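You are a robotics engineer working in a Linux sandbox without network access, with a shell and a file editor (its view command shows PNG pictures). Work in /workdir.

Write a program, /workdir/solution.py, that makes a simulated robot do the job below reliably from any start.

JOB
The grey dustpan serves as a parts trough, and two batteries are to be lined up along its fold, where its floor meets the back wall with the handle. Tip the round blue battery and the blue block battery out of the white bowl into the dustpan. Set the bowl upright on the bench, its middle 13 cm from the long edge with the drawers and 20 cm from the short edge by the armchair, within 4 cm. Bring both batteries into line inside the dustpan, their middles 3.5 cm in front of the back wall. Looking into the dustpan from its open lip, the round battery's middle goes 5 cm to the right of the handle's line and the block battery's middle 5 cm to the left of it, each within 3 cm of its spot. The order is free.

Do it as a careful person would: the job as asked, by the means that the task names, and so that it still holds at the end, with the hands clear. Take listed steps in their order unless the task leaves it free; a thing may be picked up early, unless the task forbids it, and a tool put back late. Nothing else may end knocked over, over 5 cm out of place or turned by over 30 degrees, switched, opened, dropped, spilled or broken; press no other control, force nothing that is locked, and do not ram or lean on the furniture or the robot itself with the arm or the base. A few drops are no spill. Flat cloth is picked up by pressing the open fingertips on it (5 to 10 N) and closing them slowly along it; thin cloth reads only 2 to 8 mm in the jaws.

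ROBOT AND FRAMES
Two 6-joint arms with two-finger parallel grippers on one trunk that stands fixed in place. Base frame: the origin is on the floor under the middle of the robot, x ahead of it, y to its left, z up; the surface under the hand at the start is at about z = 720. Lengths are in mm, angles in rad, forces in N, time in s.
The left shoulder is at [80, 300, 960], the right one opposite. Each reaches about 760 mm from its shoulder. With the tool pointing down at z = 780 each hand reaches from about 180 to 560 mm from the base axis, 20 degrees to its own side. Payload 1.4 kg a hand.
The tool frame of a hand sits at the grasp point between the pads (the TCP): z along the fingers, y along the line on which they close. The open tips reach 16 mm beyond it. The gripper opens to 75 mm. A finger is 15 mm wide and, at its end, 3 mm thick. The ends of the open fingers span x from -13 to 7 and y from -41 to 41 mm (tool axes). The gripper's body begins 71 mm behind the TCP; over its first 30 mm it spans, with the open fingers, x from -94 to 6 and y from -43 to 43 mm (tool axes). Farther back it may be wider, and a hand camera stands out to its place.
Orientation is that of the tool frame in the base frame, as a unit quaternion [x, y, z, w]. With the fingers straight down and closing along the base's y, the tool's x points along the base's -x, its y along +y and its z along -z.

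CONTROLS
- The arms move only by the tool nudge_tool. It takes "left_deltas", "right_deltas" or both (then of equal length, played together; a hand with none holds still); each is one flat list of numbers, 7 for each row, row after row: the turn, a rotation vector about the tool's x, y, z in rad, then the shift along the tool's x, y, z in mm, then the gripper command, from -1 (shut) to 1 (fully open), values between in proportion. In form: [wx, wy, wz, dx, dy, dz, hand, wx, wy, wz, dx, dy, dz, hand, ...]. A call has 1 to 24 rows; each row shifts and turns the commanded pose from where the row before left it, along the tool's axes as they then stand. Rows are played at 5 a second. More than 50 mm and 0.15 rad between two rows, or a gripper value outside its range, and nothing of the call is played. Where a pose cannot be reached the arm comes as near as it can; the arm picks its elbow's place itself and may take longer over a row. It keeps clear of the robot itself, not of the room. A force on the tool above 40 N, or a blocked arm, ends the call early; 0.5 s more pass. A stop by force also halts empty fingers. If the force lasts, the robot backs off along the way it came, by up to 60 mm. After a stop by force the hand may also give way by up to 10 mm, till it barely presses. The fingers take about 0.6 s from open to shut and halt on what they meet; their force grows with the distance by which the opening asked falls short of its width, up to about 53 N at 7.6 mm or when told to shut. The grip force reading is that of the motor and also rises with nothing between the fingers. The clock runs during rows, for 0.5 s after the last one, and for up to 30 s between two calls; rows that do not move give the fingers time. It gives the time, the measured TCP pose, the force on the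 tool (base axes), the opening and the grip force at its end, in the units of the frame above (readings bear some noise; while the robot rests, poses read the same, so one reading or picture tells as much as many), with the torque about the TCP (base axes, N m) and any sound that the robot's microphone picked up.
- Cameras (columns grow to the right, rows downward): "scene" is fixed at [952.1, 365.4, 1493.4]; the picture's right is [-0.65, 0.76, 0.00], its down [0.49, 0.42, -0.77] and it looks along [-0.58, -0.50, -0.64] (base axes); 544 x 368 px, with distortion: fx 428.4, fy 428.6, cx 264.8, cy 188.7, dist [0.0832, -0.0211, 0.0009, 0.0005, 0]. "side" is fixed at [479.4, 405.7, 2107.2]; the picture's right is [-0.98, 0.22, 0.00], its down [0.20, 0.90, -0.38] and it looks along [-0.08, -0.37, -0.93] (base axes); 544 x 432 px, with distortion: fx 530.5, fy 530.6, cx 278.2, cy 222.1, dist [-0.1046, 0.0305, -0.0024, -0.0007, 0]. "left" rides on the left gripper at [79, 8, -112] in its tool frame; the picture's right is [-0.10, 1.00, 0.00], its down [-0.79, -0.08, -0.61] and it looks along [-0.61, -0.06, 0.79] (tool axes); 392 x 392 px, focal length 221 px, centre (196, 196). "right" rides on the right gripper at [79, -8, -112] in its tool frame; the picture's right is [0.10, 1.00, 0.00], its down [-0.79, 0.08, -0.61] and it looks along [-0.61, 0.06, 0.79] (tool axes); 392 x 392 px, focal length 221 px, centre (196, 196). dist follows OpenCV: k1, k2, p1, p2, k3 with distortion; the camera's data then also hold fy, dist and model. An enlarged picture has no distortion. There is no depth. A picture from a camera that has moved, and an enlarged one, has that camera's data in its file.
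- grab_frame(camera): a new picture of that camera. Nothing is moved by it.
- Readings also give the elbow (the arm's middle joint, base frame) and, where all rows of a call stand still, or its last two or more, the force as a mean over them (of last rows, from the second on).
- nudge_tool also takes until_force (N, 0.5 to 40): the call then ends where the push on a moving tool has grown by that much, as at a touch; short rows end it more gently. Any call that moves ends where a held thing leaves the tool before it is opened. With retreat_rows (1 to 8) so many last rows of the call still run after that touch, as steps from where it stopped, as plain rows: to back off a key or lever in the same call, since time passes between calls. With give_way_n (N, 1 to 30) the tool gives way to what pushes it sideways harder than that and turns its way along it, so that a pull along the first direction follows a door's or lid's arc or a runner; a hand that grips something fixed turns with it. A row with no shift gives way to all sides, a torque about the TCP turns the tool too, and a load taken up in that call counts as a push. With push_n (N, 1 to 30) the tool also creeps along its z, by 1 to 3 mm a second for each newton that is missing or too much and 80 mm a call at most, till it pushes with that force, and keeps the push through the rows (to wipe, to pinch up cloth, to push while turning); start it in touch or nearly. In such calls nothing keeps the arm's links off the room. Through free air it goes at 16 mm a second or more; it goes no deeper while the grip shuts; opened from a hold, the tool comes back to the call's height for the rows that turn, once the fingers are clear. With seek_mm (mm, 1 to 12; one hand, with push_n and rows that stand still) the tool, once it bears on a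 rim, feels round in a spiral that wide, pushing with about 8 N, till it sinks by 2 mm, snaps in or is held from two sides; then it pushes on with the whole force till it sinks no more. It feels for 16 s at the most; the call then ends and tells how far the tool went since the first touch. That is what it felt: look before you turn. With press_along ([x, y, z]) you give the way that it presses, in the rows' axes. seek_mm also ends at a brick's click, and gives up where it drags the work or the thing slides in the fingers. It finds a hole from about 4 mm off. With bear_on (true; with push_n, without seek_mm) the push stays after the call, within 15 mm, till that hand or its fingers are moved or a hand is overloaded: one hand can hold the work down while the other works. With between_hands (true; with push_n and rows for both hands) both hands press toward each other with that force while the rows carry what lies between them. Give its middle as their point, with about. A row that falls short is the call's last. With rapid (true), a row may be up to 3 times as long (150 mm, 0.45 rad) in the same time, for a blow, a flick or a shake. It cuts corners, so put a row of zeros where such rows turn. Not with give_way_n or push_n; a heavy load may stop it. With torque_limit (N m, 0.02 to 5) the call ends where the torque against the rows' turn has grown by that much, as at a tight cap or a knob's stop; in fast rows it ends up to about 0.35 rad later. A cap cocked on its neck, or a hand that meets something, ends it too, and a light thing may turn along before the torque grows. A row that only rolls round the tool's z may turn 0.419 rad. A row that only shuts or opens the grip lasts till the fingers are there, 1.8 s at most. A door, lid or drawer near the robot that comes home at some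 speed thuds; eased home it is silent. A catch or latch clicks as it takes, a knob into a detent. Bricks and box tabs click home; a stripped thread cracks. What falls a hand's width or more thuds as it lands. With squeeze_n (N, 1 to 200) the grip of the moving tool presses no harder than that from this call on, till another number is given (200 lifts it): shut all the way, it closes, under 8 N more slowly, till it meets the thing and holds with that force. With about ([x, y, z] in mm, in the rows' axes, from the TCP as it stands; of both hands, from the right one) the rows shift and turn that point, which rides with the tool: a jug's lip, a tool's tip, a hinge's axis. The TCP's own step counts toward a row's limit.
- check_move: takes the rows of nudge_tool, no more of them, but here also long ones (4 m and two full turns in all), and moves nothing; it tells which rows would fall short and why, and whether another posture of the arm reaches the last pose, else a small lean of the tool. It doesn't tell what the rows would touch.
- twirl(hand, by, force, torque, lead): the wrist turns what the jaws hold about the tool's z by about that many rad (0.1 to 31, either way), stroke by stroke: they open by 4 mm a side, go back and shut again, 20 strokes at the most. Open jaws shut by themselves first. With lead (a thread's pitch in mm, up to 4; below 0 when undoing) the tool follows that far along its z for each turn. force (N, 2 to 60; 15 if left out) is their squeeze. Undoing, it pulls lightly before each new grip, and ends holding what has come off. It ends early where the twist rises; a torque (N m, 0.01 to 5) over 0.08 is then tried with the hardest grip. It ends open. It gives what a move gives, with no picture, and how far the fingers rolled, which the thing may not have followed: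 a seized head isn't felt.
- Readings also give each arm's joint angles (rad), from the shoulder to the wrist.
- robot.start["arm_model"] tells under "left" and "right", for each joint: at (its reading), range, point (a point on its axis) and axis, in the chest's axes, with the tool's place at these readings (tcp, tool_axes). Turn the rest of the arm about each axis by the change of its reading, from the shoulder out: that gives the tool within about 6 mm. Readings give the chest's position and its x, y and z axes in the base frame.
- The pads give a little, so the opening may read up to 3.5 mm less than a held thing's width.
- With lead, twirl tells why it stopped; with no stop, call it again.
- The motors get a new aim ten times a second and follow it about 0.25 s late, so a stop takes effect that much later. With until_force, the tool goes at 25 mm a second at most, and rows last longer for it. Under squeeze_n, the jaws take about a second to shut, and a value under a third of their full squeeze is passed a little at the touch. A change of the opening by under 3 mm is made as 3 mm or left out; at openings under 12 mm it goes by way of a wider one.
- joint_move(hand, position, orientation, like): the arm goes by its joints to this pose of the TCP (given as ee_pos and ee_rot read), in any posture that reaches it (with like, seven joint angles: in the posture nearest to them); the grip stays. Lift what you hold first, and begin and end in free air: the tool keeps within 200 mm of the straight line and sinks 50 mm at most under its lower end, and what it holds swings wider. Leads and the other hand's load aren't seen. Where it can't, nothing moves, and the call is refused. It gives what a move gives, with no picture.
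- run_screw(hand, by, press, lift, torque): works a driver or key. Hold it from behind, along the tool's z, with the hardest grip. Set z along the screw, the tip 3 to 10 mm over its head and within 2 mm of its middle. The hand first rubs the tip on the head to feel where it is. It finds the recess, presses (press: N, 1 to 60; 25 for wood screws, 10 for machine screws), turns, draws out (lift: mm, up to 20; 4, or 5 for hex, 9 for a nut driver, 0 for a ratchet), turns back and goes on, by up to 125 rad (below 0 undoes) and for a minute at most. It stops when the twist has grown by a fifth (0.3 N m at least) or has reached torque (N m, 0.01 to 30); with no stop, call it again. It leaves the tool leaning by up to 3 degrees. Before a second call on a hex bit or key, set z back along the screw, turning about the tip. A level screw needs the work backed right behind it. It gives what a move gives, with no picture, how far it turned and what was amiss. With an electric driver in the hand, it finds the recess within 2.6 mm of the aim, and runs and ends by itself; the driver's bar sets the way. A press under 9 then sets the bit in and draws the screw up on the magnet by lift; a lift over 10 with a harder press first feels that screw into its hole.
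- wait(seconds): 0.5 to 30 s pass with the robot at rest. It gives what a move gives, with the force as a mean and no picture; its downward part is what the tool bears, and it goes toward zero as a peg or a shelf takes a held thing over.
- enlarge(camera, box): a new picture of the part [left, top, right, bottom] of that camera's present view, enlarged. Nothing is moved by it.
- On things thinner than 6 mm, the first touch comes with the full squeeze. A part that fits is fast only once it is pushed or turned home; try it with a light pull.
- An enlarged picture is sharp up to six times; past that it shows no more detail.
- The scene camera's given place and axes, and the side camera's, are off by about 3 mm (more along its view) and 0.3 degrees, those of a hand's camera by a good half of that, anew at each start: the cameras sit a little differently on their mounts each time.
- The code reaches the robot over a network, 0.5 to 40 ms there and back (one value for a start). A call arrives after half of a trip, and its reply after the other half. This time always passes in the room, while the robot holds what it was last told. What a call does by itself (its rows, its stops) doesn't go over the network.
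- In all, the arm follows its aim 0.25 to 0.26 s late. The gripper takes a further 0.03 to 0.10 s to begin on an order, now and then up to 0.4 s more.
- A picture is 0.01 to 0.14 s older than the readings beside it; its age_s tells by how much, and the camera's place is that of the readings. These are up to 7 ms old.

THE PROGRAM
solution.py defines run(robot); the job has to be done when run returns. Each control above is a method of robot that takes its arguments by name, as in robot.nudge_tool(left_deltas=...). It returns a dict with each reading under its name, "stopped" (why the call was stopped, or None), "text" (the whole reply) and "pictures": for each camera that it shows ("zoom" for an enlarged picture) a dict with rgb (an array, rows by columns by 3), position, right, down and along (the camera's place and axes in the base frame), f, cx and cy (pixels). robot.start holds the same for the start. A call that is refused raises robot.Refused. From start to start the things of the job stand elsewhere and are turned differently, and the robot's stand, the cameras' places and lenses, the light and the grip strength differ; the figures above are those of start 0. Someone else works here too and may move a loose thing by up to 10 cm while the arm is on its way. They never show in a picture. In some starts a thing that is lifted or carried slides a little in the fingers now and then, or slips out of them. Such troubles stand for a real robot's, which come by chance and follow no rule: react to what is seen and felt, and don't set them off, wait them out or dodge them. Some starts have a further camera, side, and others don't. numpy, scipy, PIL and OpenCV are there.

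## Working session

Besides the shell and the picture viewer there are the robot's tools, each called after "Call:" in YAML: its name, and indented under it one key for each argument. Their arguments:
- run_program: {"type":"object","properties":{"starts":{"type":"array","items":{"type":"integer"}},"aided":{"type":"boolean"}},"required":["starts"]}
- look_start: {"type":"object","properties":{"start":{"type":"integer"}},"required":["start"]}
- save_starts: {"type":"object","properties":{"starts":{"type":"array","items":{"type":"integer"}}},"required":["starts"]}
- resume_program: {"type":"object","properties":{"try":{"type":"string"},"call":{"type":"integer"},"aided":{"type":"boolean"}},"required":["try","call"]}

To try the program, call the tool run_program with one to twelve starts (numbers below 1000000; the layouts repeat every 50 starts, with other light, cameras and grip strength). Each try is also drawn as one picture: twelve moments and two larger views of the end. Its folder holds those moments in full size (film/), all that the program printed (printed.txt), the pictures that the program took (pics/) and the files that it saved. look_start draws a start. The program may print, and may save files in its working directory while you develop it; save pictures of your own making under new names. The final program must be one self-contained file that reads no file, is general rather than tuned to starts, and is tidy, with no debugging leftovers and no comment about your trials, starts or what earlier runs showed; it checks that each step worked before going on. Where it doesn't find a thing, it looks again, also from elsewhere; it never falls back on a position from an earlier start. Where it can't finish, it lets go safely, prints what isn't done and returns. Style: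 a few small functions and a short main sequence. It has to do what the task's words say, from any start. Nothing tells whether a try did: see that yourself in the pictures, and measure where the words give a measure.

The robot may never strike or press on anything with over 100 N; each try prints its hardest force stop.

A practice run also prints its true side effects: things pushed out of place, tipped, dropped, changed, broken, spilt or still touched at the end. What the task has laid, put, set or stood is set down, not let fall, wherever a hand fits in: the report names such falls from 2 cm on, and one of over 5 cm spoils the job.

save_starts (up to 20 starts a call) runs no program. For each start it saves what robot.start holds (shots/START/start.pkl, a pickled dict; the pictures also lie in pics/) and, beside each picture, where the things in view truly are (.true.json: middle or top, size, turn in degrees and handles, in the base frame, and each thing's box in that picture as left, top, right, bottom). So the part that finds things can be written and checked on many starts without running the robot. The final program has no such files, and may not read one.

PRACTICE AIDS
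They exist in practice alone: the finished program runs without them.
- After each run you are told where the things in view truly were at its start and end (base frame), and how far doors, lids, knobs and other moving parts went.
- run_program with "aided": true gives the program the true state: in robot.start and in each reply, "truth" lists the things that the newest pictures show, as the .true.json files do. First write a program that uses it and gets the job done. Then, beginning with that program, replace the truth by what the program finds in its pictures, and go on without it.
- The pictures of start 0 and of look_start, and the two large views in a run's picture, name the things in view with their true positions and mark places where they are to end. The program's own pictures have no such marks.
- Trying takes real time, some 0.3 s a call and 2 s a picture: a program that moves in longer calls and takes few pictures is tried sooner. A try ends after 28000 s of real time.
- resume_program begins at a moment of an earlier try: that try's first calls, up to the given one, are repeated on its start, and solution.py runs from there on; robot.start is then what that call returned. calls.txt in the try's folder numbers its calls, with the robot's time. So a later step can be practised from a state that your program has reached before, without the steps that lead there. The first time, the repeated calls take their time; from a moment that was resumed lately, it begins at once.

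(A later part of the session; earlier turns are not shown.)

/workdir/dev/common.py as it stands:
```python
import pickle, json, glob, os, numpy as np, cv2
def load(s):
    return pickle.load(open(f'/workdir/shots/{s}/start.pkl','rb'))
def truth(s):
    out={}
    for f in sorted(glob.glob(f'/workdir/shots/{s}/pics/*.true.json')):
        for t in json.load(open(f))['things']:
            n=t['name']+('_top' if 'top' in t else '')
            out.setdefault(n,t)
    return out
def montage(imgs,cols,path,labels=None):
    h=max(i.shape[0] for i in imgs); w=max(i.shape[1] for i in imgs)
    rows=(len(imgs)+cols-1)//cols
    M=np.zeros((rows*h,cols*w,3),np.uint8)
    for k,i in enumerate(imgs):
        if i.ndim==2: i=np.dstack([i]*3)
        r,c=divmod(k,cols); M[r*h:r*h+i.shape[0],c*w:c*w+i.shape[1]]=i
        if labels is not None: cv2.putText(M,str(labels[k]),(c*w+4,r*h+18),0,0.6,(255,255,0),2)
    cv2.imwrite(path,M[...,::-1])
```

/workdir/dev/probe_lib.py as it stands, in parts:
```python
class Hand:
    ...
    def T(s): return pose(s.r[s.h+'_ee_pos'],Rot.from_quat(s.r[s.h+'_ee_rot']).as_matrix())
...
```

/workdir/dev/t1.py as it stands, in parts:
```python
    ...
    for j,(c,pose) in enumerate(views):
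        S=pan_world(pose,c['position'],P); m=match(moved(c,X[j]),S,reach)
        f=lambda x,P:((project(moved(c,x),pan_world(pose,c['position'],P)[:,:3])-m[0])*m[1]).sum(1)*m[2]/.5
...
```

View /workdir/dev/a.png

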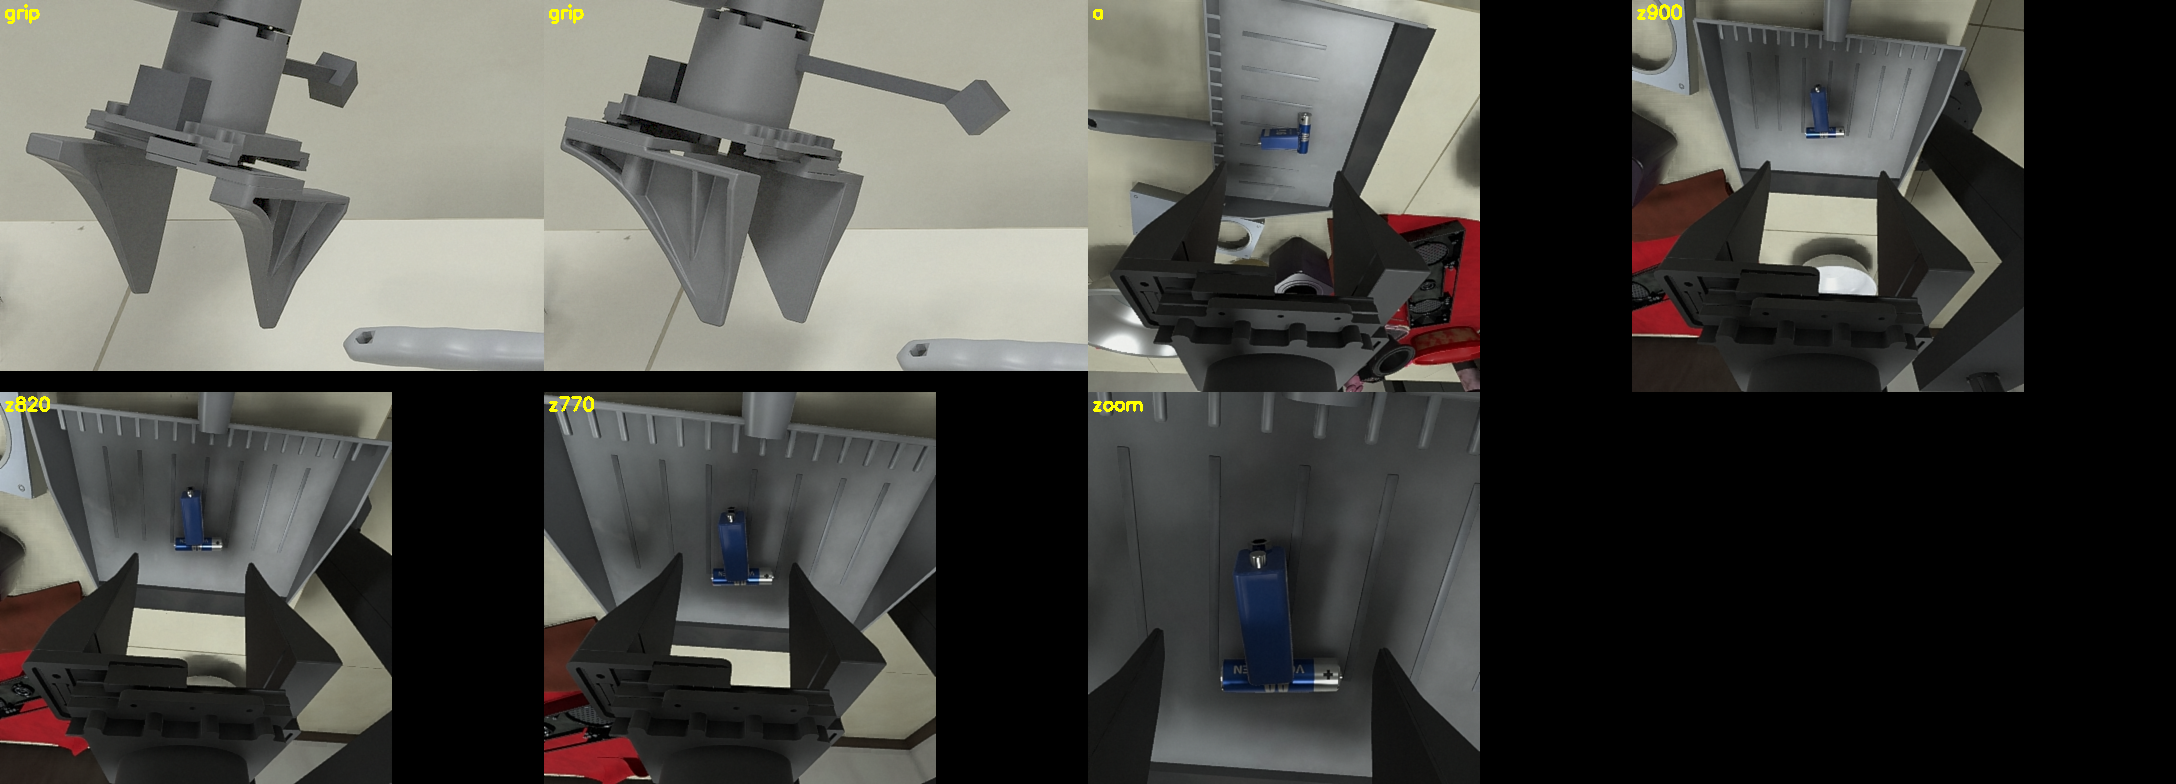

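```bash
cd /workdir/dev && mkdir -p src && cat > src/10_geometry.py <<'EOF'
"""Tip two batteries from a bowl into a dustpan, put the bowl away and line the batteries up.

Lengths are in mm and angles in rad. Poses are 4 x 4 matrices in the base frame; a "place" is
(x, y, yaw) on the bench. The dustpan's frame lies on the bench, at the foot of the back wall on
the handle's line: x runs to the open lip, y to the right of someone who looks in from the lip.
"""
from collections import namedtuple
from itertools import product

import cv2
import numpy as np
from scipy.optimize import least_squares
from scipy.spatial.transform import Rotation

BENCH = 720.0
PAN_FLOOR = 3.5
BOWL_SPOT = (130, -200)                                   # from the bench's corner
BATTERY_SPOTS = {"round": (35, 50), "block": (35, -50)}   # in the dustpan's frame
BOWL_PROFILE = np.array([(35, 0), (38, 3), (64, 15), (74, 28), (86, 61)])   # radius, height
DOWN = np.diag([-1.0, 1.0, -1.0, 1.0])                    # fingers down, camera toward the robot


class Trouble(Exception):
    """A step did not work; it may be tried again."""


# ---------------------------------------------------------------- geometry

def shift(x=0.0, y=0.0, z=0.0):
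    pose = np.eye(4)
    pose[:3, 3] = x, y, z
    return pose


def turn(axes, *angles):
    pose = np.eye(4)
    pose[:3, :3] = Rotation.from_euler(axes, angles if len(angles) > 1 else angles[0]).as_matrix()
    return pose


def on_bench(place):
    return shift(place[0], place[1], BENCH) @ turn("z", place[2])


def transform(pose, points):
    return np.asarray(points, float) @ pose[:3, :3].T + pose[:3, 3]


def offset(pose, change):
    """The pose shifted by change[:3] and turned on the spot by change[3:], along the base's axes."""
    result = shift(*(pose[:3, 3] + change[:3]))
    result[:3, :3] = Rotation.from_rotvec(change[3:]).as_matrix() @ pose[:3, :3]
    return result


def difference(a, b):
    """The change for which offset(a, change) is b."""
    return np.r_[b[:3, 3] - a[:3, 3], Rotation.from_matrix(b[:3, :3] @ a[:3, :3].T).as_rotvec()]


def wrap(angle):
    return (angle + np.pi) % (2 * np.pi) - np.pi

EOF
cat > src/20_vision.py <<'EOF'

# ---------------------------------------------------------------- pictures

class View:
    """A picture with its camera, which is rigidly tied to a mount whose pose is a little uncertain."""

    def __init__(self, picture, mount=None, doubt=(4, 0.005)):
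        self.picture = picture
        self.eye = shift(*picture["position"])
        self.eye[:3, :3] = Rotation.from_matrix(np.c_[picture["right"], picture["down"], picture["along"]]).as_matrix()
        self.mount = self.eye if mount is None else mount
        self.on_mount = np.linalg.inv(self.mount) @ self.eye
        self.doubt = np.repeat(doubt, 3)
        self.lab = cv2.cvtColor(picture["rgb"].astype(np.float32) / 255, cv2.COLOR_RGB2Lab)
        self.lab[..., 0] = cv2.GaussianBlur(self.lab[..., 0], (0, 0), 0.7)
        self.lab[..., 1:] = cv2.GaussianBlur(self.lab[..., 1:], (0, 0), 1.2)
        self.free = np.pad(np.ones(np.array(self.lab.shape[:2]) - 6, np.uint8), 3)

    def set_mount(self, mount):
        self.mount, self.eye = mount, mount @ self.on_mount

    def project(self, points, mount=None):
        eye = self.eye if mount is None else mount @ self.on_mount
        local = (np.asarray(points) - eye[:3, 3]) @ eye[:3, :3]
        depth = np.maximum(local[..., 2], 5)
        x, y = local[..., 0] / depth, local[..., 1] / depth
        if "dist" in self.picture:
            k1, k2, p1, p2, k3 = self.picture["dist"]
            r2 = np.minimum(x * x + y * y, 1.2)
            radial = 1 + r2 * (k1 + r2 * (k2 + r2 * k3))
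            x, y = (x * radial + 2 * p1 * x * y + p2 * (r2 + 2 * x * x),
                    y * radial + 2 * p2 * x * y + p1 * (r2 + 2 * y * y))
        f = self.picture["f"]
        return np.stack([f * x + self.picture["cx"], self.picture.get("fy", f) * y + self.picture["cy"]], -1) - 0.5

    def hide(self, points):
        """Leave out the part of the picture that the convex body with these corners covers."""
        corners = np.clip(self.project(points), -5000, 5000).astype(np.int32)
        cv2.fillConvexPoly(self.free, cv2.convexHull(corners), 0)

    def shows(self, pixels):
        height, width = self.free.shape
        return self.free[np.clip(pixels[..., 1], 0, height - 1).astype(int),
                         np.clip(pixels[..., 0], 0, width - 1).astype(int)] > 0


def sample(image, pixels):
    return cv2.remap(image, pixels.astype(np.float32), None, cv2.INTER_LINEAR, borderMode=cv2.BORDER_REPLICATE)


# ---------------------------------------------------------------- dustpan, bowl and bench

# edges: rows of a point and a direction; spots: rows of a point and its expected tone;
# tone: weights of L, a and b; area: the values of x, y and yaw to search.
Shape = namedtuple("Shape", "name edges spots tone area")


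def line(a, b, spacing=8):
    a, b = np.array(a, float), np.array(b, float)
    count = int(np.ceil(np.linalg.norm(b - a) / spacing))
    steps = (np.arange(count)[:, None] + 0.5) / count
    return np.c_[a + steps * (b - a), np.tile((b - a) / np.linalg.norm(b - a), (count, 1))]


def ring(radius, z, count):
    angles = np.arange(count) * 2 * np.pi / count
    cos, sin, zero = np.cos(angles), np.sin(angles), np.zeros(count)
    return np.c_[radius * cos, radius * sin, zero + z, -sin, cos, zero]


def toned(*groups):
    return np.vstack([np.c_[np.array(points)[:, :3], np.full(len(points), tone)] for tone, points in groups])


def mirrored(*segments):
    return np.vstack([line(np.multiply(a, (1, s, 1)), np.multiply(b, (1, s, 1))) for a, b in segments for s in (1, -1)])


PAN_WALLS = mirrored(((-2, 14, 47.5), (-2, 121.5, 47.5)), ((-2, 121.5, 47.5), (50, 121.5, 47.5)),
                     ((50, 121.5, 47.5), (203, 121.5, 4)))
PAN = Shape(
    "dustpan",
    np.vstack([PAN_WALLS, mirrored(((214, 0, 1), (214, 120, 1)), ((168, 0, 5.5), (168, 110, 5.5)),
                                   ((-12, 11.5, 46), (-116, 11.5, 53)))]),
    toned((0.0, list(product((180, 203), range(-105, 106, 35), [3]))),
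          (0.55, list(product((60, 120, 153), range(-90, 91, 45), [3]))),
          (0.5, list(product(range(-115, -10, 25), [0], [55]))),
          (1.0, list(product((228, 245), range(-105, 106, 35), [0]))),
          (0.9, list(product((-40, -95), (-85, -35, 35, 85), [45]))),
          (0.9, list(product((150, 195), (-140, 140), [12])))),
    (1, 0, 0), (np.arange(250, 680, 12), np.arange(-520, 120, 12), np.arange(-np.pi, np.pi, np.pi / 30)))
BOWL = Shape(
    "bowl", ring(85.7, 60.5, 90),
    toned((1.0, ring(78, 61, 24)), (1.0, ring(62, 61, 12)), (0.0, ring(96, 61, 24)), (0.0, ring(110, 61, 12))),
    (1, 0, -2.5), (np.arange(250, 680, 6), np.arange(-520, 520, 6), [0.0]))
CORNER = Shape(
    "bench corner", np.vstack([line((0, -10, 0), (0, -800, 0), 12), line((10, 0, 0), (400, 0, 0))]),
    toned((1.0, list(product((5, 14), range(-750, -10, 30), [0])) + list(product(range(20, 300, 20), (-5, -14), [0]))),
          (0.0, list(product((-5, -14), range(-750, -10, 30), [0])) + list(product(range(20, 300, 20), (5, 14), [0])))),
    (1, 0, 0), (np.arange(200, 460, 6), np.arange(320, 660, 6), np.arange(-0.2, 0.21, 0.02)))


def likeness(view, shape, points):
    """For each set of the shape's spots: how well the picture's tones agree with it, times the share seen."""
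    pixels = view.project(points)
    seen = view.shows(pixels)
    count = seen.sum(1, keepdims=True) + 1e-6
    found, wanted = sample(view.lab @ np.float32(shape.tone), pixels), shape.spots[:, 3]
    found = (found - (found * seen).sum(1, keepdims=True) / count) * seen
    wanted = (wanted - (wanted * seen).sum(1, keepdims=True) / count) * seen
    spread = ((found ** 2).sum(1) + 25 * count[:, 0]) * ((wanted ** 2).sum(1) + 0.5)
    return (found * wanted).sum(1) / np.sqrt(spread) * np.sqrt(seen.mean(1))


def search(views, shape, area):
    """The place in the area where the views look most like the shape."""
    xs, ys, yaws = area
    grid = np.array(list(product(xs, ys, [BENCH])))
    scores = np.array([sum(np.maximum(likeness(view, shape, grid[:, None] + spots), 0) ** 2 for view in views)
                       for spots in (transform(turn("z", yaw), shape.spots[:, :3]) for yaw in yaws)])
    i, j = np.unravel_index(scores.argmax(), scores.shape)
    return np.array([*grid[j, :2], yaws[i]])


def nearest_edges(view, points, directions, mount, reach):
    """Pixel, normal and weight of the strongest edge within reach of each projected point."""
    pixels = view.project(points, mount)
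    along = view.project(points + directions, mount) - pixels
    along /= np.linalg.norm(along, axis=1, keepdims=True) + 1e-9
    normal = along[:, ::-1] * (-1, 1)
    steps = np.arange(-reach - 1.5, reach + 1.6, 0.5)
    across = pixels[:, None] + steps[:, None] * normal[:, None]
    profile = sum(sample(view.lab, across + s * along[:, None]) for s in (-1.5, 0, 1.5)) * (1 / 3, 2 / 3, 2 / 3)
    contrast = np.linalg.norm(profile[:, 4:] - profile[:, :-4], axis=2) * view.shows(across[:, 2:-2])
    before, here, after, steps = contrast[:, :-2], contrast[:, 1:-1], contrast[:, 2:], steps[3:-3]
    merit = np.sqrt(here) * np.exp(-0.5 * (steps / reach) ** 2) * (here >= before) * (here > after)
    best = np.arange(len(points)), merit.argmax(1)
    fine = 0.25 * np.clip((before - after)[best] / np.minimum((before + after - 2 * here)[best], -1e-6), -1, 1)
    weight = np.minimum(here[best] / 6, 1) * (merit[best] > 0) * view.shows(pixels)
    return pixels + (steps[best[1]] + fine)[:, None] * normal, normal, weight


Fit = namedtuple("Fit", "pose mounts seen matched")   # seen, matched: per view and edge point


def fit(views, shape, start, expected, doubt):
    """Move the shape, and each view's mount, within their doubts until its edges meet those in the pictures."""
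    doubts = np.concatenate([doubt] + [view.doubt for view in views])
    state = np.r_[difference(expected, start), np.zeros(6 * len(views))] / doubts

    def unpack(x):
        changes = (x * doubts).reshape(-1, 6)
        return offset(expected, changes[0]), [offset(view.mount, c) for view, c in zip(views, changes[1:])]

    def misses(x, targets):
        pose, mounts = unpack(x)
        points = transform(pose, shape.edges[:, :3])
        return np.array([((view.project(points, mount) - pixels) * normal).sum(1)
                         for view, mount, (pixels, normal, _) in zip(views, mounts, targets)])

    for reach in (10, 8, 6, 4, 3, 2, 2):
        pose, mounts = unpack(state)
        points, directions = transform(pose, shape.edges[:, :3]), shape.edges[:, 3:] @ pose[:3, :3].T
        targets = [nearest_edges(view, points, directions, mount, reach) for view, mount in zip(views, mounts)]
        weights = np.array([target[2] for target in targets])
        for _ in range(4):
            miss = misses(state, targets)
            slopes = np.array([(misses(state + 1e-4 * e, targets) - miss).ravel() * 1e4 for e in np.eye(len(state))])
            trust = (0.2 * weights / (miss ** 2 + (0.25 * reach) ** 2)).ravel()
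            state -= np.linalg.solve(slopes * trust @ slopes.T + np.eye(len(state)), slopes * trust @ miss.ravel() + state)
    pose, mounts = unpack(state)
    points = transform(pose, shape.edges[:, :3])
    seen = np.array([view.shows(view.project(points, mount)) for view, mount in zip(views, mounts)])
    return Fit(pose, mounts, seen, (np.abs(misses(state, targets)) < 1.2) & (weights > 0.4))

EOF
cat > lib.py <<'EOF'
import glob,sys
sys.path.insert(0,'/workdir/dev')
from common import load,truth,montage,pickle,json,os
for f in sorted(glob.glob('/workdir/dev/src/*.py')): exec(compile(open(f).read(),f,'exec'))
np.set_printoptions(suppress=True,linewidth=200,precision=2)
def true_places(t):
    a=np.radians(t['dustpan']['yaw']); c=t['dustpan']['centre']
    ref={'speaker cabinet':(715,-158),'towel':(703,-41),'speaker housing':(778,155),'left bench drawer':(498,168)}
    k=next(k for k in ref if k in t); d=np.array(t[k]['centre'][:2])-ref[k]
    return {'dustpan':np.array([c[0]-43.4*np.cos(a),c[1]-43.4*np.sin(a),a]),'bowl':np.array([*t['bowl']['centre'][:2],0]),'bench corner':np.array([320+d[0],480+d[1],0])}
def paint(view,pts,mount=None,col=(255,0,0),im=None):
    if im is None: im=view.picture['rgb'].copy(); im[view.free==0]=im[view.free==0]//2+np.uint8([0,40,0])
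    for u in view.project(pts,mount):
        if abs(u).max()<5000: cv2.circle(im,tuple(u.round().astype(int).tolist()),1,col,-1)
    return im
EOF
cat > t4.py <<'EOF'
from lib import *
import time
t0=time.time()
for s in range(40):
    d=load(s); T=true_places(truth(s)); out=[]
    for cam in('scene','side'):
        v=View(d['pictures'][cam])
        for sh in(PAN,BOWL,CORNER):
            p=search([v],sh,sh.area); P=on_bench(p)
            f=fit([v],sh,P,P,[30,30,.1,1e-3,1e-3,.1])
            e=difference(on_bench(T[sh.name]),f.pose); lk=likeness(v,sh,transform(f.pose,sh.spots[:,:3])[None])[0]
            out.append('%4.0f %4.0f %4.0f |%3d %.2f %.2f'%(e[0],e[1],np.degrees(e[5])*(sh is not BOWL),f.seen.sum(),f.matched.sum()/max(1,f.seen.sum()),lk))
    print('%2d'%s,*out,sep=' ## ')
print(time.time()-t0)
EOF
python3 t4.py
```

```text
 0 ##    2    0   -0 |168 0.96 0.82 ##    7    3   -0 | 90 0.91 0.81 ##    4  176   -0 | 50 0.90 0.51 ##    3  -12   -0 |168 0.88 0.74 ##    3   -2   -0 | 90 1.00 0.93 ##    5  -68   -0 | 75 0.72 0.43Traceback (most recent call last):
  File "/workdir/dev/t4.py", line 5, in <module>
    d=load(s); T=true_places(truth(s)); out=[]
                 ~~~~~~~~~~~^^^^^^^^^^
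  File "/workdir/dev/lib.py", line 9, in true_places
    k=next(k for k in ref if k in t); d=np.array(t[k]['centre'][:2])-ref[k]
StopIteration
```

```bash
cd /workdir; ls; ls dev dev/src runs; cat dev/src/10_geometry.py; cat dev/src/20_vision.py; cat dev/lib.py dev/t4.py dev/common.py
```

```text
dev
pics
runs
shots
solution.py
start0
dev:
a.png
b.png
common.py
edge.py
geo.py
kin.py
lib.py
m_hand0.png
m_scene0.png
m_scene1.png
m_side0.png
mk.sh
probe_head.py
probe_lib.py
show.py
src
t1.py
t2.py
t3.py
t4.py

dev/src:
10_geometry.py
20_vision.py

runs:
003_start2
004_start2
005_start2
005_start3
005_start5
005_start9
006_start2
"""Tip two batteries from a bowl into a dustpan, put the bowl away and line the batteries up.

Lengths are in mm and angles in rad. Poses are 4 x 4 matrices in the base frame; a "place" is
(x, y, yaw) on the bench. The dustpan's frame lies on the bench, at the foot of the back wall on
the handle's line: x runs to the open lip, y to the right of someone who looks in from the lip.
"""
from collections import namedtuple
from itertools import product

import cv2
import numpy as np
from scipy.optimize import least_squares
from scipy.spatial.transform import Rotation

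BENCH = 720.0
PAN_FLOOR = 3.5
BOWL_SPOT = (130, -200)                                   # from the bench's corner
BATTERY_SPOTS = {"round": (35, 50), "block": (35, -50)}   # in the dustpan's frame
BOWL_PROFILE = np.array([(35, 0), (38, 3), (64, 15), (74, 28), (86, 61)])   # radius, height
DOWN = np.diag([-1.0, 1.0, -1.0, 1.0])                    # fingers down, camera toward the robot


class Trouble(Exception):
    """A step did not work; it may be tried again."""


# ---------------------------------------------------------------- geometry

def shift(x=0.0, y=0.0, z=0.0):
    pose = np.eye(4)
    pose[:3, 3] = x, y, z
    return pose


def turn(axes, *angles):
    pose = np.eye(4)
    pose[:3, :3] = Rotation.from_euler(axes, angles if len(angles) > 1 else angles[0]).as_matrix()
    return pose


def on_bench(place):
    return shift(place[0], place[1], BENCH) @ turn("z", place[2])


def transform(pose, points):
    return np.asarray(points, float) @ pose[:3, :3].T + pose[:3, 3]


def offset(pose, change):
    """The pose shifted by change[:3] and turned on the spot by change[3:], along the base's axes."""
    result = shift(*(pose[:3, 3] + change[:3]))
    result[:3, :3] = Rotation.from_rotvec(change[3:]).as_matrix() @ pose[:3, :3]
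    return result


def difference(a, b):
    """The change for which offset(a, change) is b."""
    return np.r_[b[:3, 3] - a[:3, 3], Rotation.from_matrix(b[:3, :3] @ a[:3, :3].T).as_rotvec()]


def wrap(angle):
    return (angle + np.pi) % (2 * np.pi) - np.pi


# ---------------------------------------------------------------- pictures

class View:
    """A picture with its camera, which is rigidly tied to a mount whose pose is a little uncertain."""

    def __init__(self, picture, mount=None, doubt=(4, 0.005)):
        self.picture = picture
        self.eye = shift(*picture["position"])
        self.eye[:3, :3] = Rotation.from_matrix(np.c_[picture["right"], picture["down"], picture["along"]]).as_matrix()
        self.mount = self.eye if mount is None else mount
        self.on_mount = np.linalg.inv(self.mount) @ self.eye
        self.doubt = np.repeat(doubt, 3)
        self.lab = cv2.cvtColor(picture["rgb"].astype(np.float32) / 255, cv2.COLOR_RGB2Lab)
        self.lab[..., 0] = cv2.GaussianBlur(self.lab[..., 0], (0, 0), 0.7)
        self.lab[..., 1:] = cv2.GaussianBlur(self.lab[..., 1:], (0, 0), 1.2)
        self.free = np.pad(np.ones(np.array(self.lab.shape[:2]) - 6, np.uint8), 3)

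    def set_mount(self, mount):
        self.mount, self.eye = mount, mount @ self.on_mount

    def project(self, points, mount=None):
        eye = self.eye if mount is None else mount @ self.on_mount
        local = (np.asarray(points) - eye[:3, 3]) @ eye[:3, :3]
        depth = np.maximum(local[..., 2], 5)
        x, y = local[..., 0] / depth, local[..., 1] / depth
        if "dist" in self.picture:
            k1, k2, p1, p2, k3 = self.picture["dist"]
            r2 = np.minimum(x * x + y * y, 1.2)
            radial = 1 + r2 * (k1 + r2 * (k2 + r2 * k3))
            x, y = (x * radial + 2 * p1 * x * y + p2 * (r2 + 2 * x * x),
                    y * radial + 2 * p2 * x * y + p1 * (r2 + 2 * y * y))
        f = self.picture["f"]
        return np.stack([f * x + self.picture["cx"], self.picture.get("fy", f) * y + self.picture["cy"]], -1) - 0.5

    def hide(self, points):
        """Leave out the part of the picture that the convex body with these corners covers."""
        corners = np.clip(self.project(points), -5000, 5000).astype(np.int32)
        cv2.fillConvexPoly(self.free, cv2.convexHull(corners), 0)

    def shows(self, pixels):
        height, width = self.free.shape
        return self.free[np.clip(pixels[..., 1], 0, height - 1).astype(int),
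                         np.clip(pixels[..., 0], 0, width - 1).astype(int)] > 0


def sample(image, pixels):
    return cv2.remap(image, pixels.astype(np.float32), None, cv2.INTER_LINEAR, borderMode=cv2.BORDER_REPLICATE)


# ---------------------------------------------------------------- dustpan, bowl and bench

# edges: rows of a point and a direction; spots: rows of a point and its expected tone;
# tone: weights of L, a and b; area: the values of x, y and yaw to search.
Shape = namedtuple("Shape", "name edges spots tone area")


def line(a, b, spacing=8):
    a, b = np.array(a, float), np.array(b, float)
    count = int(np.ceil(np.linalg.norm(b - a) / spacing))
    steps = (np.arange(count)[:, None] + 0.5) / count
    return np.c_[a + steps * (b - a), np.tile((b - a) / np.linalg.norm(b - a), (count, 1))]


def ring(radius, z, count):
    angles = np.arange(count) * 2 * np.pi / count
    cos, sin, zero = np.cos(angles), np.sin(angles), np.zeros(count)
    return np.c_[radius * cos, radius * sin, zero + z, -sin, cos, zero]


def toned(*groups):
    return np.vstack([np.c_[np.array(points)[:, :3], np.full(len(points), tone)] for tone, points in groups])


def mirrored(*segments):
    return np.vstack([line(np.multiply(a, (1, s, 1)), np.multiply(b, (1, s, 1))) for a, b in segments for s in (1, -1)])


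PAN_WALLS = mirrored(((-2, 14, 47.5), (-2, 121.5, 47.5)), ((-2, 121.5, 47.5), (50, 121.5, 47.5)),
                     ((50, 121.5, 47.5), (203, 121.5, 4)))
PAN = Shape(
    "dustpan",
    np.vstack([PAN_WALLS, mirrored(((214, 0, 1), (214, 120, 1)), ((168, 0, 5.5), (168, 110, 5.5)),
                                   ((-12, 11.5, 46), (-116, 11.5, 53)))]),
    toned((0.0, list(product((180, 203), range(-105, 106, 35), [3]))),
          (0.55, list(product((60, 120, 153), range(-90, 91, 45), [3]))),
          (0.5, list(product(range(-115, -10, 25), [0], [55]))),
          (1.0, list(product((228, 245), range(-105, 106, 35), [0]))),
          (0.9, list(product((-40, -95), (-85, -35, 35, 85), [45]))),
          (0.9, list(product((150, 195), (-140, 140), [12])))),
    (1, 0, 0), (np.arange(250, 680, 12), np.arange(-520, 120, 12), np.arange(-np.pi, np.pi, np.pi / 30)))
BOWL = Shape(
    "bowl", ring(85.7, 60.5, 90),
    toned((1.0, ring(78, 61, 24)), (1.0, ring(62, 61, 12)), (0.0, ring(96, 61, 24)), (0.0, ring(110, 61, 12))),
    (1, 0, -2.5), (np.arange(250, 680, 6), np.arange(-520, 520, 6), [0.0]))
CORNER = Shape(
    "bench corner", np.vstack([line((0, -10, 0), (0, -800, 0), 12), line((10, 0, 0), (400, 0, 0))]),
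    toned((1.0, list(product((5, 14), range(-750, -10, 30), [0])) + list(product(range(20, 300, 20), (-5, -14), [0]))),
          (0.0, list(product((-5, -14), range(-750, -10, 30), [0])) + list(product(range(20, 300, 20), (5, 14), [0])))),
    (1, 0, 0), (np.arange(200, 460, 6), np.arange(320, 660, 6), np.arange(-0.2, 0.21, 0.02)))


def likeness(view, shape, points):
    """For each set of the shape's spots: how well the picture's tones agree with it, times the share seen."""
    pixels = view.project(points)
    seen = view.shows(pixels)
    count = seen.sum(1, keepdims=True) + 1e-6
    found, wanted = sample(view.lab @ np.float32(shape.tone), pixels), shape.spots[:, 3]
    found = (found - (found * seen).sum(1, keepdims=True) / count) * seen
    wanted = (wanted - (wanted * seen).sum(1, keepdims=True) / count) * seen
    spread = ((found ** 2).sum(1) + 25 * count[:, 0]) * ((wanted ** 2).sum(1) + 0.5)
    return (found * wanted).sum(1) / np.sqrt(spread) * np.sqrt(seen.mean(1))


def search(views, shape, area):
    """The place in the area where the views look most like the shape."""
    xs, ys, yaws = area
    grid = np.array(list(product(xs, ys, [BENCH])))
    scores = np.array([sum(np.maximum(likeness(view, shape, grid[:, None] + spots), 0) ** 2 for view in views)
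                       for spots in (transform(turn("z", yaw), shape.spots[:, :3]) for yaw in yaws)])
    i, j = np.unravel_index(scores.argmax(), scores.shape)
    return np.array([*grid[j, :2], yaws[i]])


def nearest_edges(view, points, directions, mount, reach):
    """Pixel, normal and weight of the strongest edge within reach of each projected point."""
    pixels = view.project(points, mount)
    along = view.project(points + directions, mount) - pixels
    along /= np.linalg.norm(along, axis=1, keepdims=True) + 1e-9
    normal = along[:, ::-1] * (-1, 1)
    steps = np.arange(-reach - 1.5, reach + 1.6, 0.5)
    across = pixels[:, None] + steps[:, None] * normal[:, None]
    profile = sum(sample(view.lab, across + s * along[:, None]) for s in (-1.5, 0, 1.5)) * (1 / 3, 2 / 3, 2 / 3)
    contrast = np.linalg.norm(profile[:, 4:] - profile[:, :-4], axis=2) * view.shows(across[:, 2:-2])
    before, here, after, steps = contrast[:, :-2], contrast[:, 1:-1], contrast[:, 2:], steps[3:-3]
    merit = np.sqrt(here) * np.exp(-0.5 * (steps / reach) ** 2) * (here >= before) * (here > after)
    best = np.arange(len(points)), merit.argmax(1)
    fine = 0.25 * np.clip((before - after)[best] / np.minimum((before + after - 2 * here)[best], -1e-6), -1, 1)
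    weight = np.minimum(here[best] / 6, 1) * (merit[best] > 0) * view.shows(pixels)
    return pixels + (steps[best[1]] + fine)[:, None] * normal, normal, weight


Fit = namedtuple("Fit", "pose mounts seen matched")   # seen, matched: per view and edge point


def fit(views, shape, start, expected, doubt):
    """Move the shape, and each view's mount, within their doubts until its edges meet those in the pictures."""
    doubts = np.concatenate([doubt] + [view.doubt for view in views])
    state = np.r_[difference(expected, start), np.zeros(6 * len(views))] / doubts

    def unpack(x):
        changes = (x * doubts).reshape(-1, 6)
        return offset(expected, changes[0]), [offset(view.mount, c) for view, c in zip(views, changes[1:])]

    def misses(x, targets):
        pose, mounts = unpack(x)
        points = transform(pose, shape.edges[:, :3])
        return np.array([((view.project(points, mount) - pixels) * normal).sum(1)
                         for view, mount, (pixels, normal, _) in zip(views, mounts, targets)])

    for reach in (10, 8, 6, 4, 3, 2, 2):
        pose, mounts = unpack(state)
        points, directions = transform(pose, shape.edges[:, :3]), shape.edges[:, 3:] @ pose[:3, :3].T
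        targets = [nearest_edges(view, points, directions, mount, reach) for view, mount in zip(views, mounts)]
        weights = np.array([target[2] for target in targets])
        for _ in range(4):
            miss = misses(state, targets)
            slopes = np.array([(misses(state + 1e-4 * e, targets) - miss).ravel() * 1e4 for e in np.eye(len(state))])
            trust = (0.2 * weights / (miss ** 2 + (0.25 * reach) ** 2)).ravel()
            state -= np.linalg.solve(slopes * trust @ slopes.T + np.eye(len(state)), slopes * trust @ miss.ravel() + state)
    pose, mounts = unpack(state)
    points = transform(pose, shape.edges[:, :3])
    seen = np.array([view.shows(view.project(points, mount)) for view, mount in zip(views, mounts)])
    return Fit(pose, mounts, seen, (np.abs(misses(state, targets)) < 1.2) & (weights > 0.4))

import glob,sys
sys.path.insert(0,'/workdir/dev')
from common import load,truth,montage,pickle,json,os
for f in sorted(glob.glob('/workdir/dev/src/*.py')): exec(compile(open(f).read(),f,'exec'))
np.set_printoptions(suppress=True,linewidth=200,precision=2)
def true_places(t):
    a=np.radians(t['dustpan']['yaw']); c=t['dustpan']['centre']
    ref={'speaker cabinet':(715,-158),'towel':(703,-41),'speaker housing':(778,155),'left bench drawer':(498,168)}
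    k=next(k for k in ref if k in t); d=np.array(t[k]['centre'][:2])-ref[k]
    return {'dustpan':np.array([c[0]-43.4*np.cos(a),c[1]-43.4*np.sin(a),a]),'bowl':np.array([*t['bowl']['centre'][:2],0]),'bench corner':np.array([320+d[0],480+d[1],0])}
def paint(view,pts,mount=None,col=(255,0,0),im=None):
    if im is None: im=view.picture['rgb'].copy(); im[view.free==0]=im[view.free==0]//2+np.uint8([0,40,0])
    for u in view.project(pts,mount):
        if abs(u).max()<5000: cv2.circle(im,tuple(u.round().astype(int).tolist()),1,col,-1)
    return im
from lib import *
import time
t0=time.time()
for s in range(40):
    d=load(s); T=true_places(truth(s)); out=[]
    for cam in('scene','side'):
        v=View(d['pictures'][cam])
        for sh in(PAN,BOWL,CORNER):
            p=search([v],sh,sh.area); P=on_bench(p)
            f=fit([v],sh,P,P,[30,30,.1,1e-3,1e-3,.1])
            e=difference(on_bench(T[sh.name]),f.pose); lk=likeness(v,sh,transform(f.pose,sh.spots[:,:3])[None])[0]
            out.append('%4.0f %4.0f %4.0f |%3d %.2f %.2f'%(e[0],e[1],np.degrees(e[5])*(sh is not BOWL),f.seen.sum(),f.matched.sum()/max(1,f.seen.sum()),lk))
    print('%2d'%s,*out,sep=' ## ')
print(time.time()-t0)
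import pickle, json, glob, os, numpy as np, cv2
def load(s):
    return pickle.load(open(f'/workdir/shots/{s}/start.pkl','rb'))
def truth(s):
    out={}
    for f in sorted(glob.glob(f'/workdir/shots/{s}/pics/*.true.json')):
        for t in json.load(open(f))['things']:
            n=t['name']+('_top' if 'top' in t else '')
            out.setdefault(n,t)
    return out
def montage(imgs,cols,path,labels=None):
    h=max(i.shape[0] for i in imgs); w=max(i.shape[1] for i in imgs)
    rows=(len(imgs)+cols-1)//cols
    M=np.zeros((rows*h,cols*w,3),np.uint8)
    for k,i in enumerate(imgs):
        if i.ndim==2: i=np.dstack([i]*3)
        r,c=divmod(k,cols); M[r*h:r*h+i.shape[0],c*w:c*w+i.shape[1]]=i
        if labels is not None: cv2.putText(M,str(labels[k]),(c*w+4,r*h+18),0,0.6,(255,255,0),2)
    cv2.imwrite(path,M[...,::-1])
```

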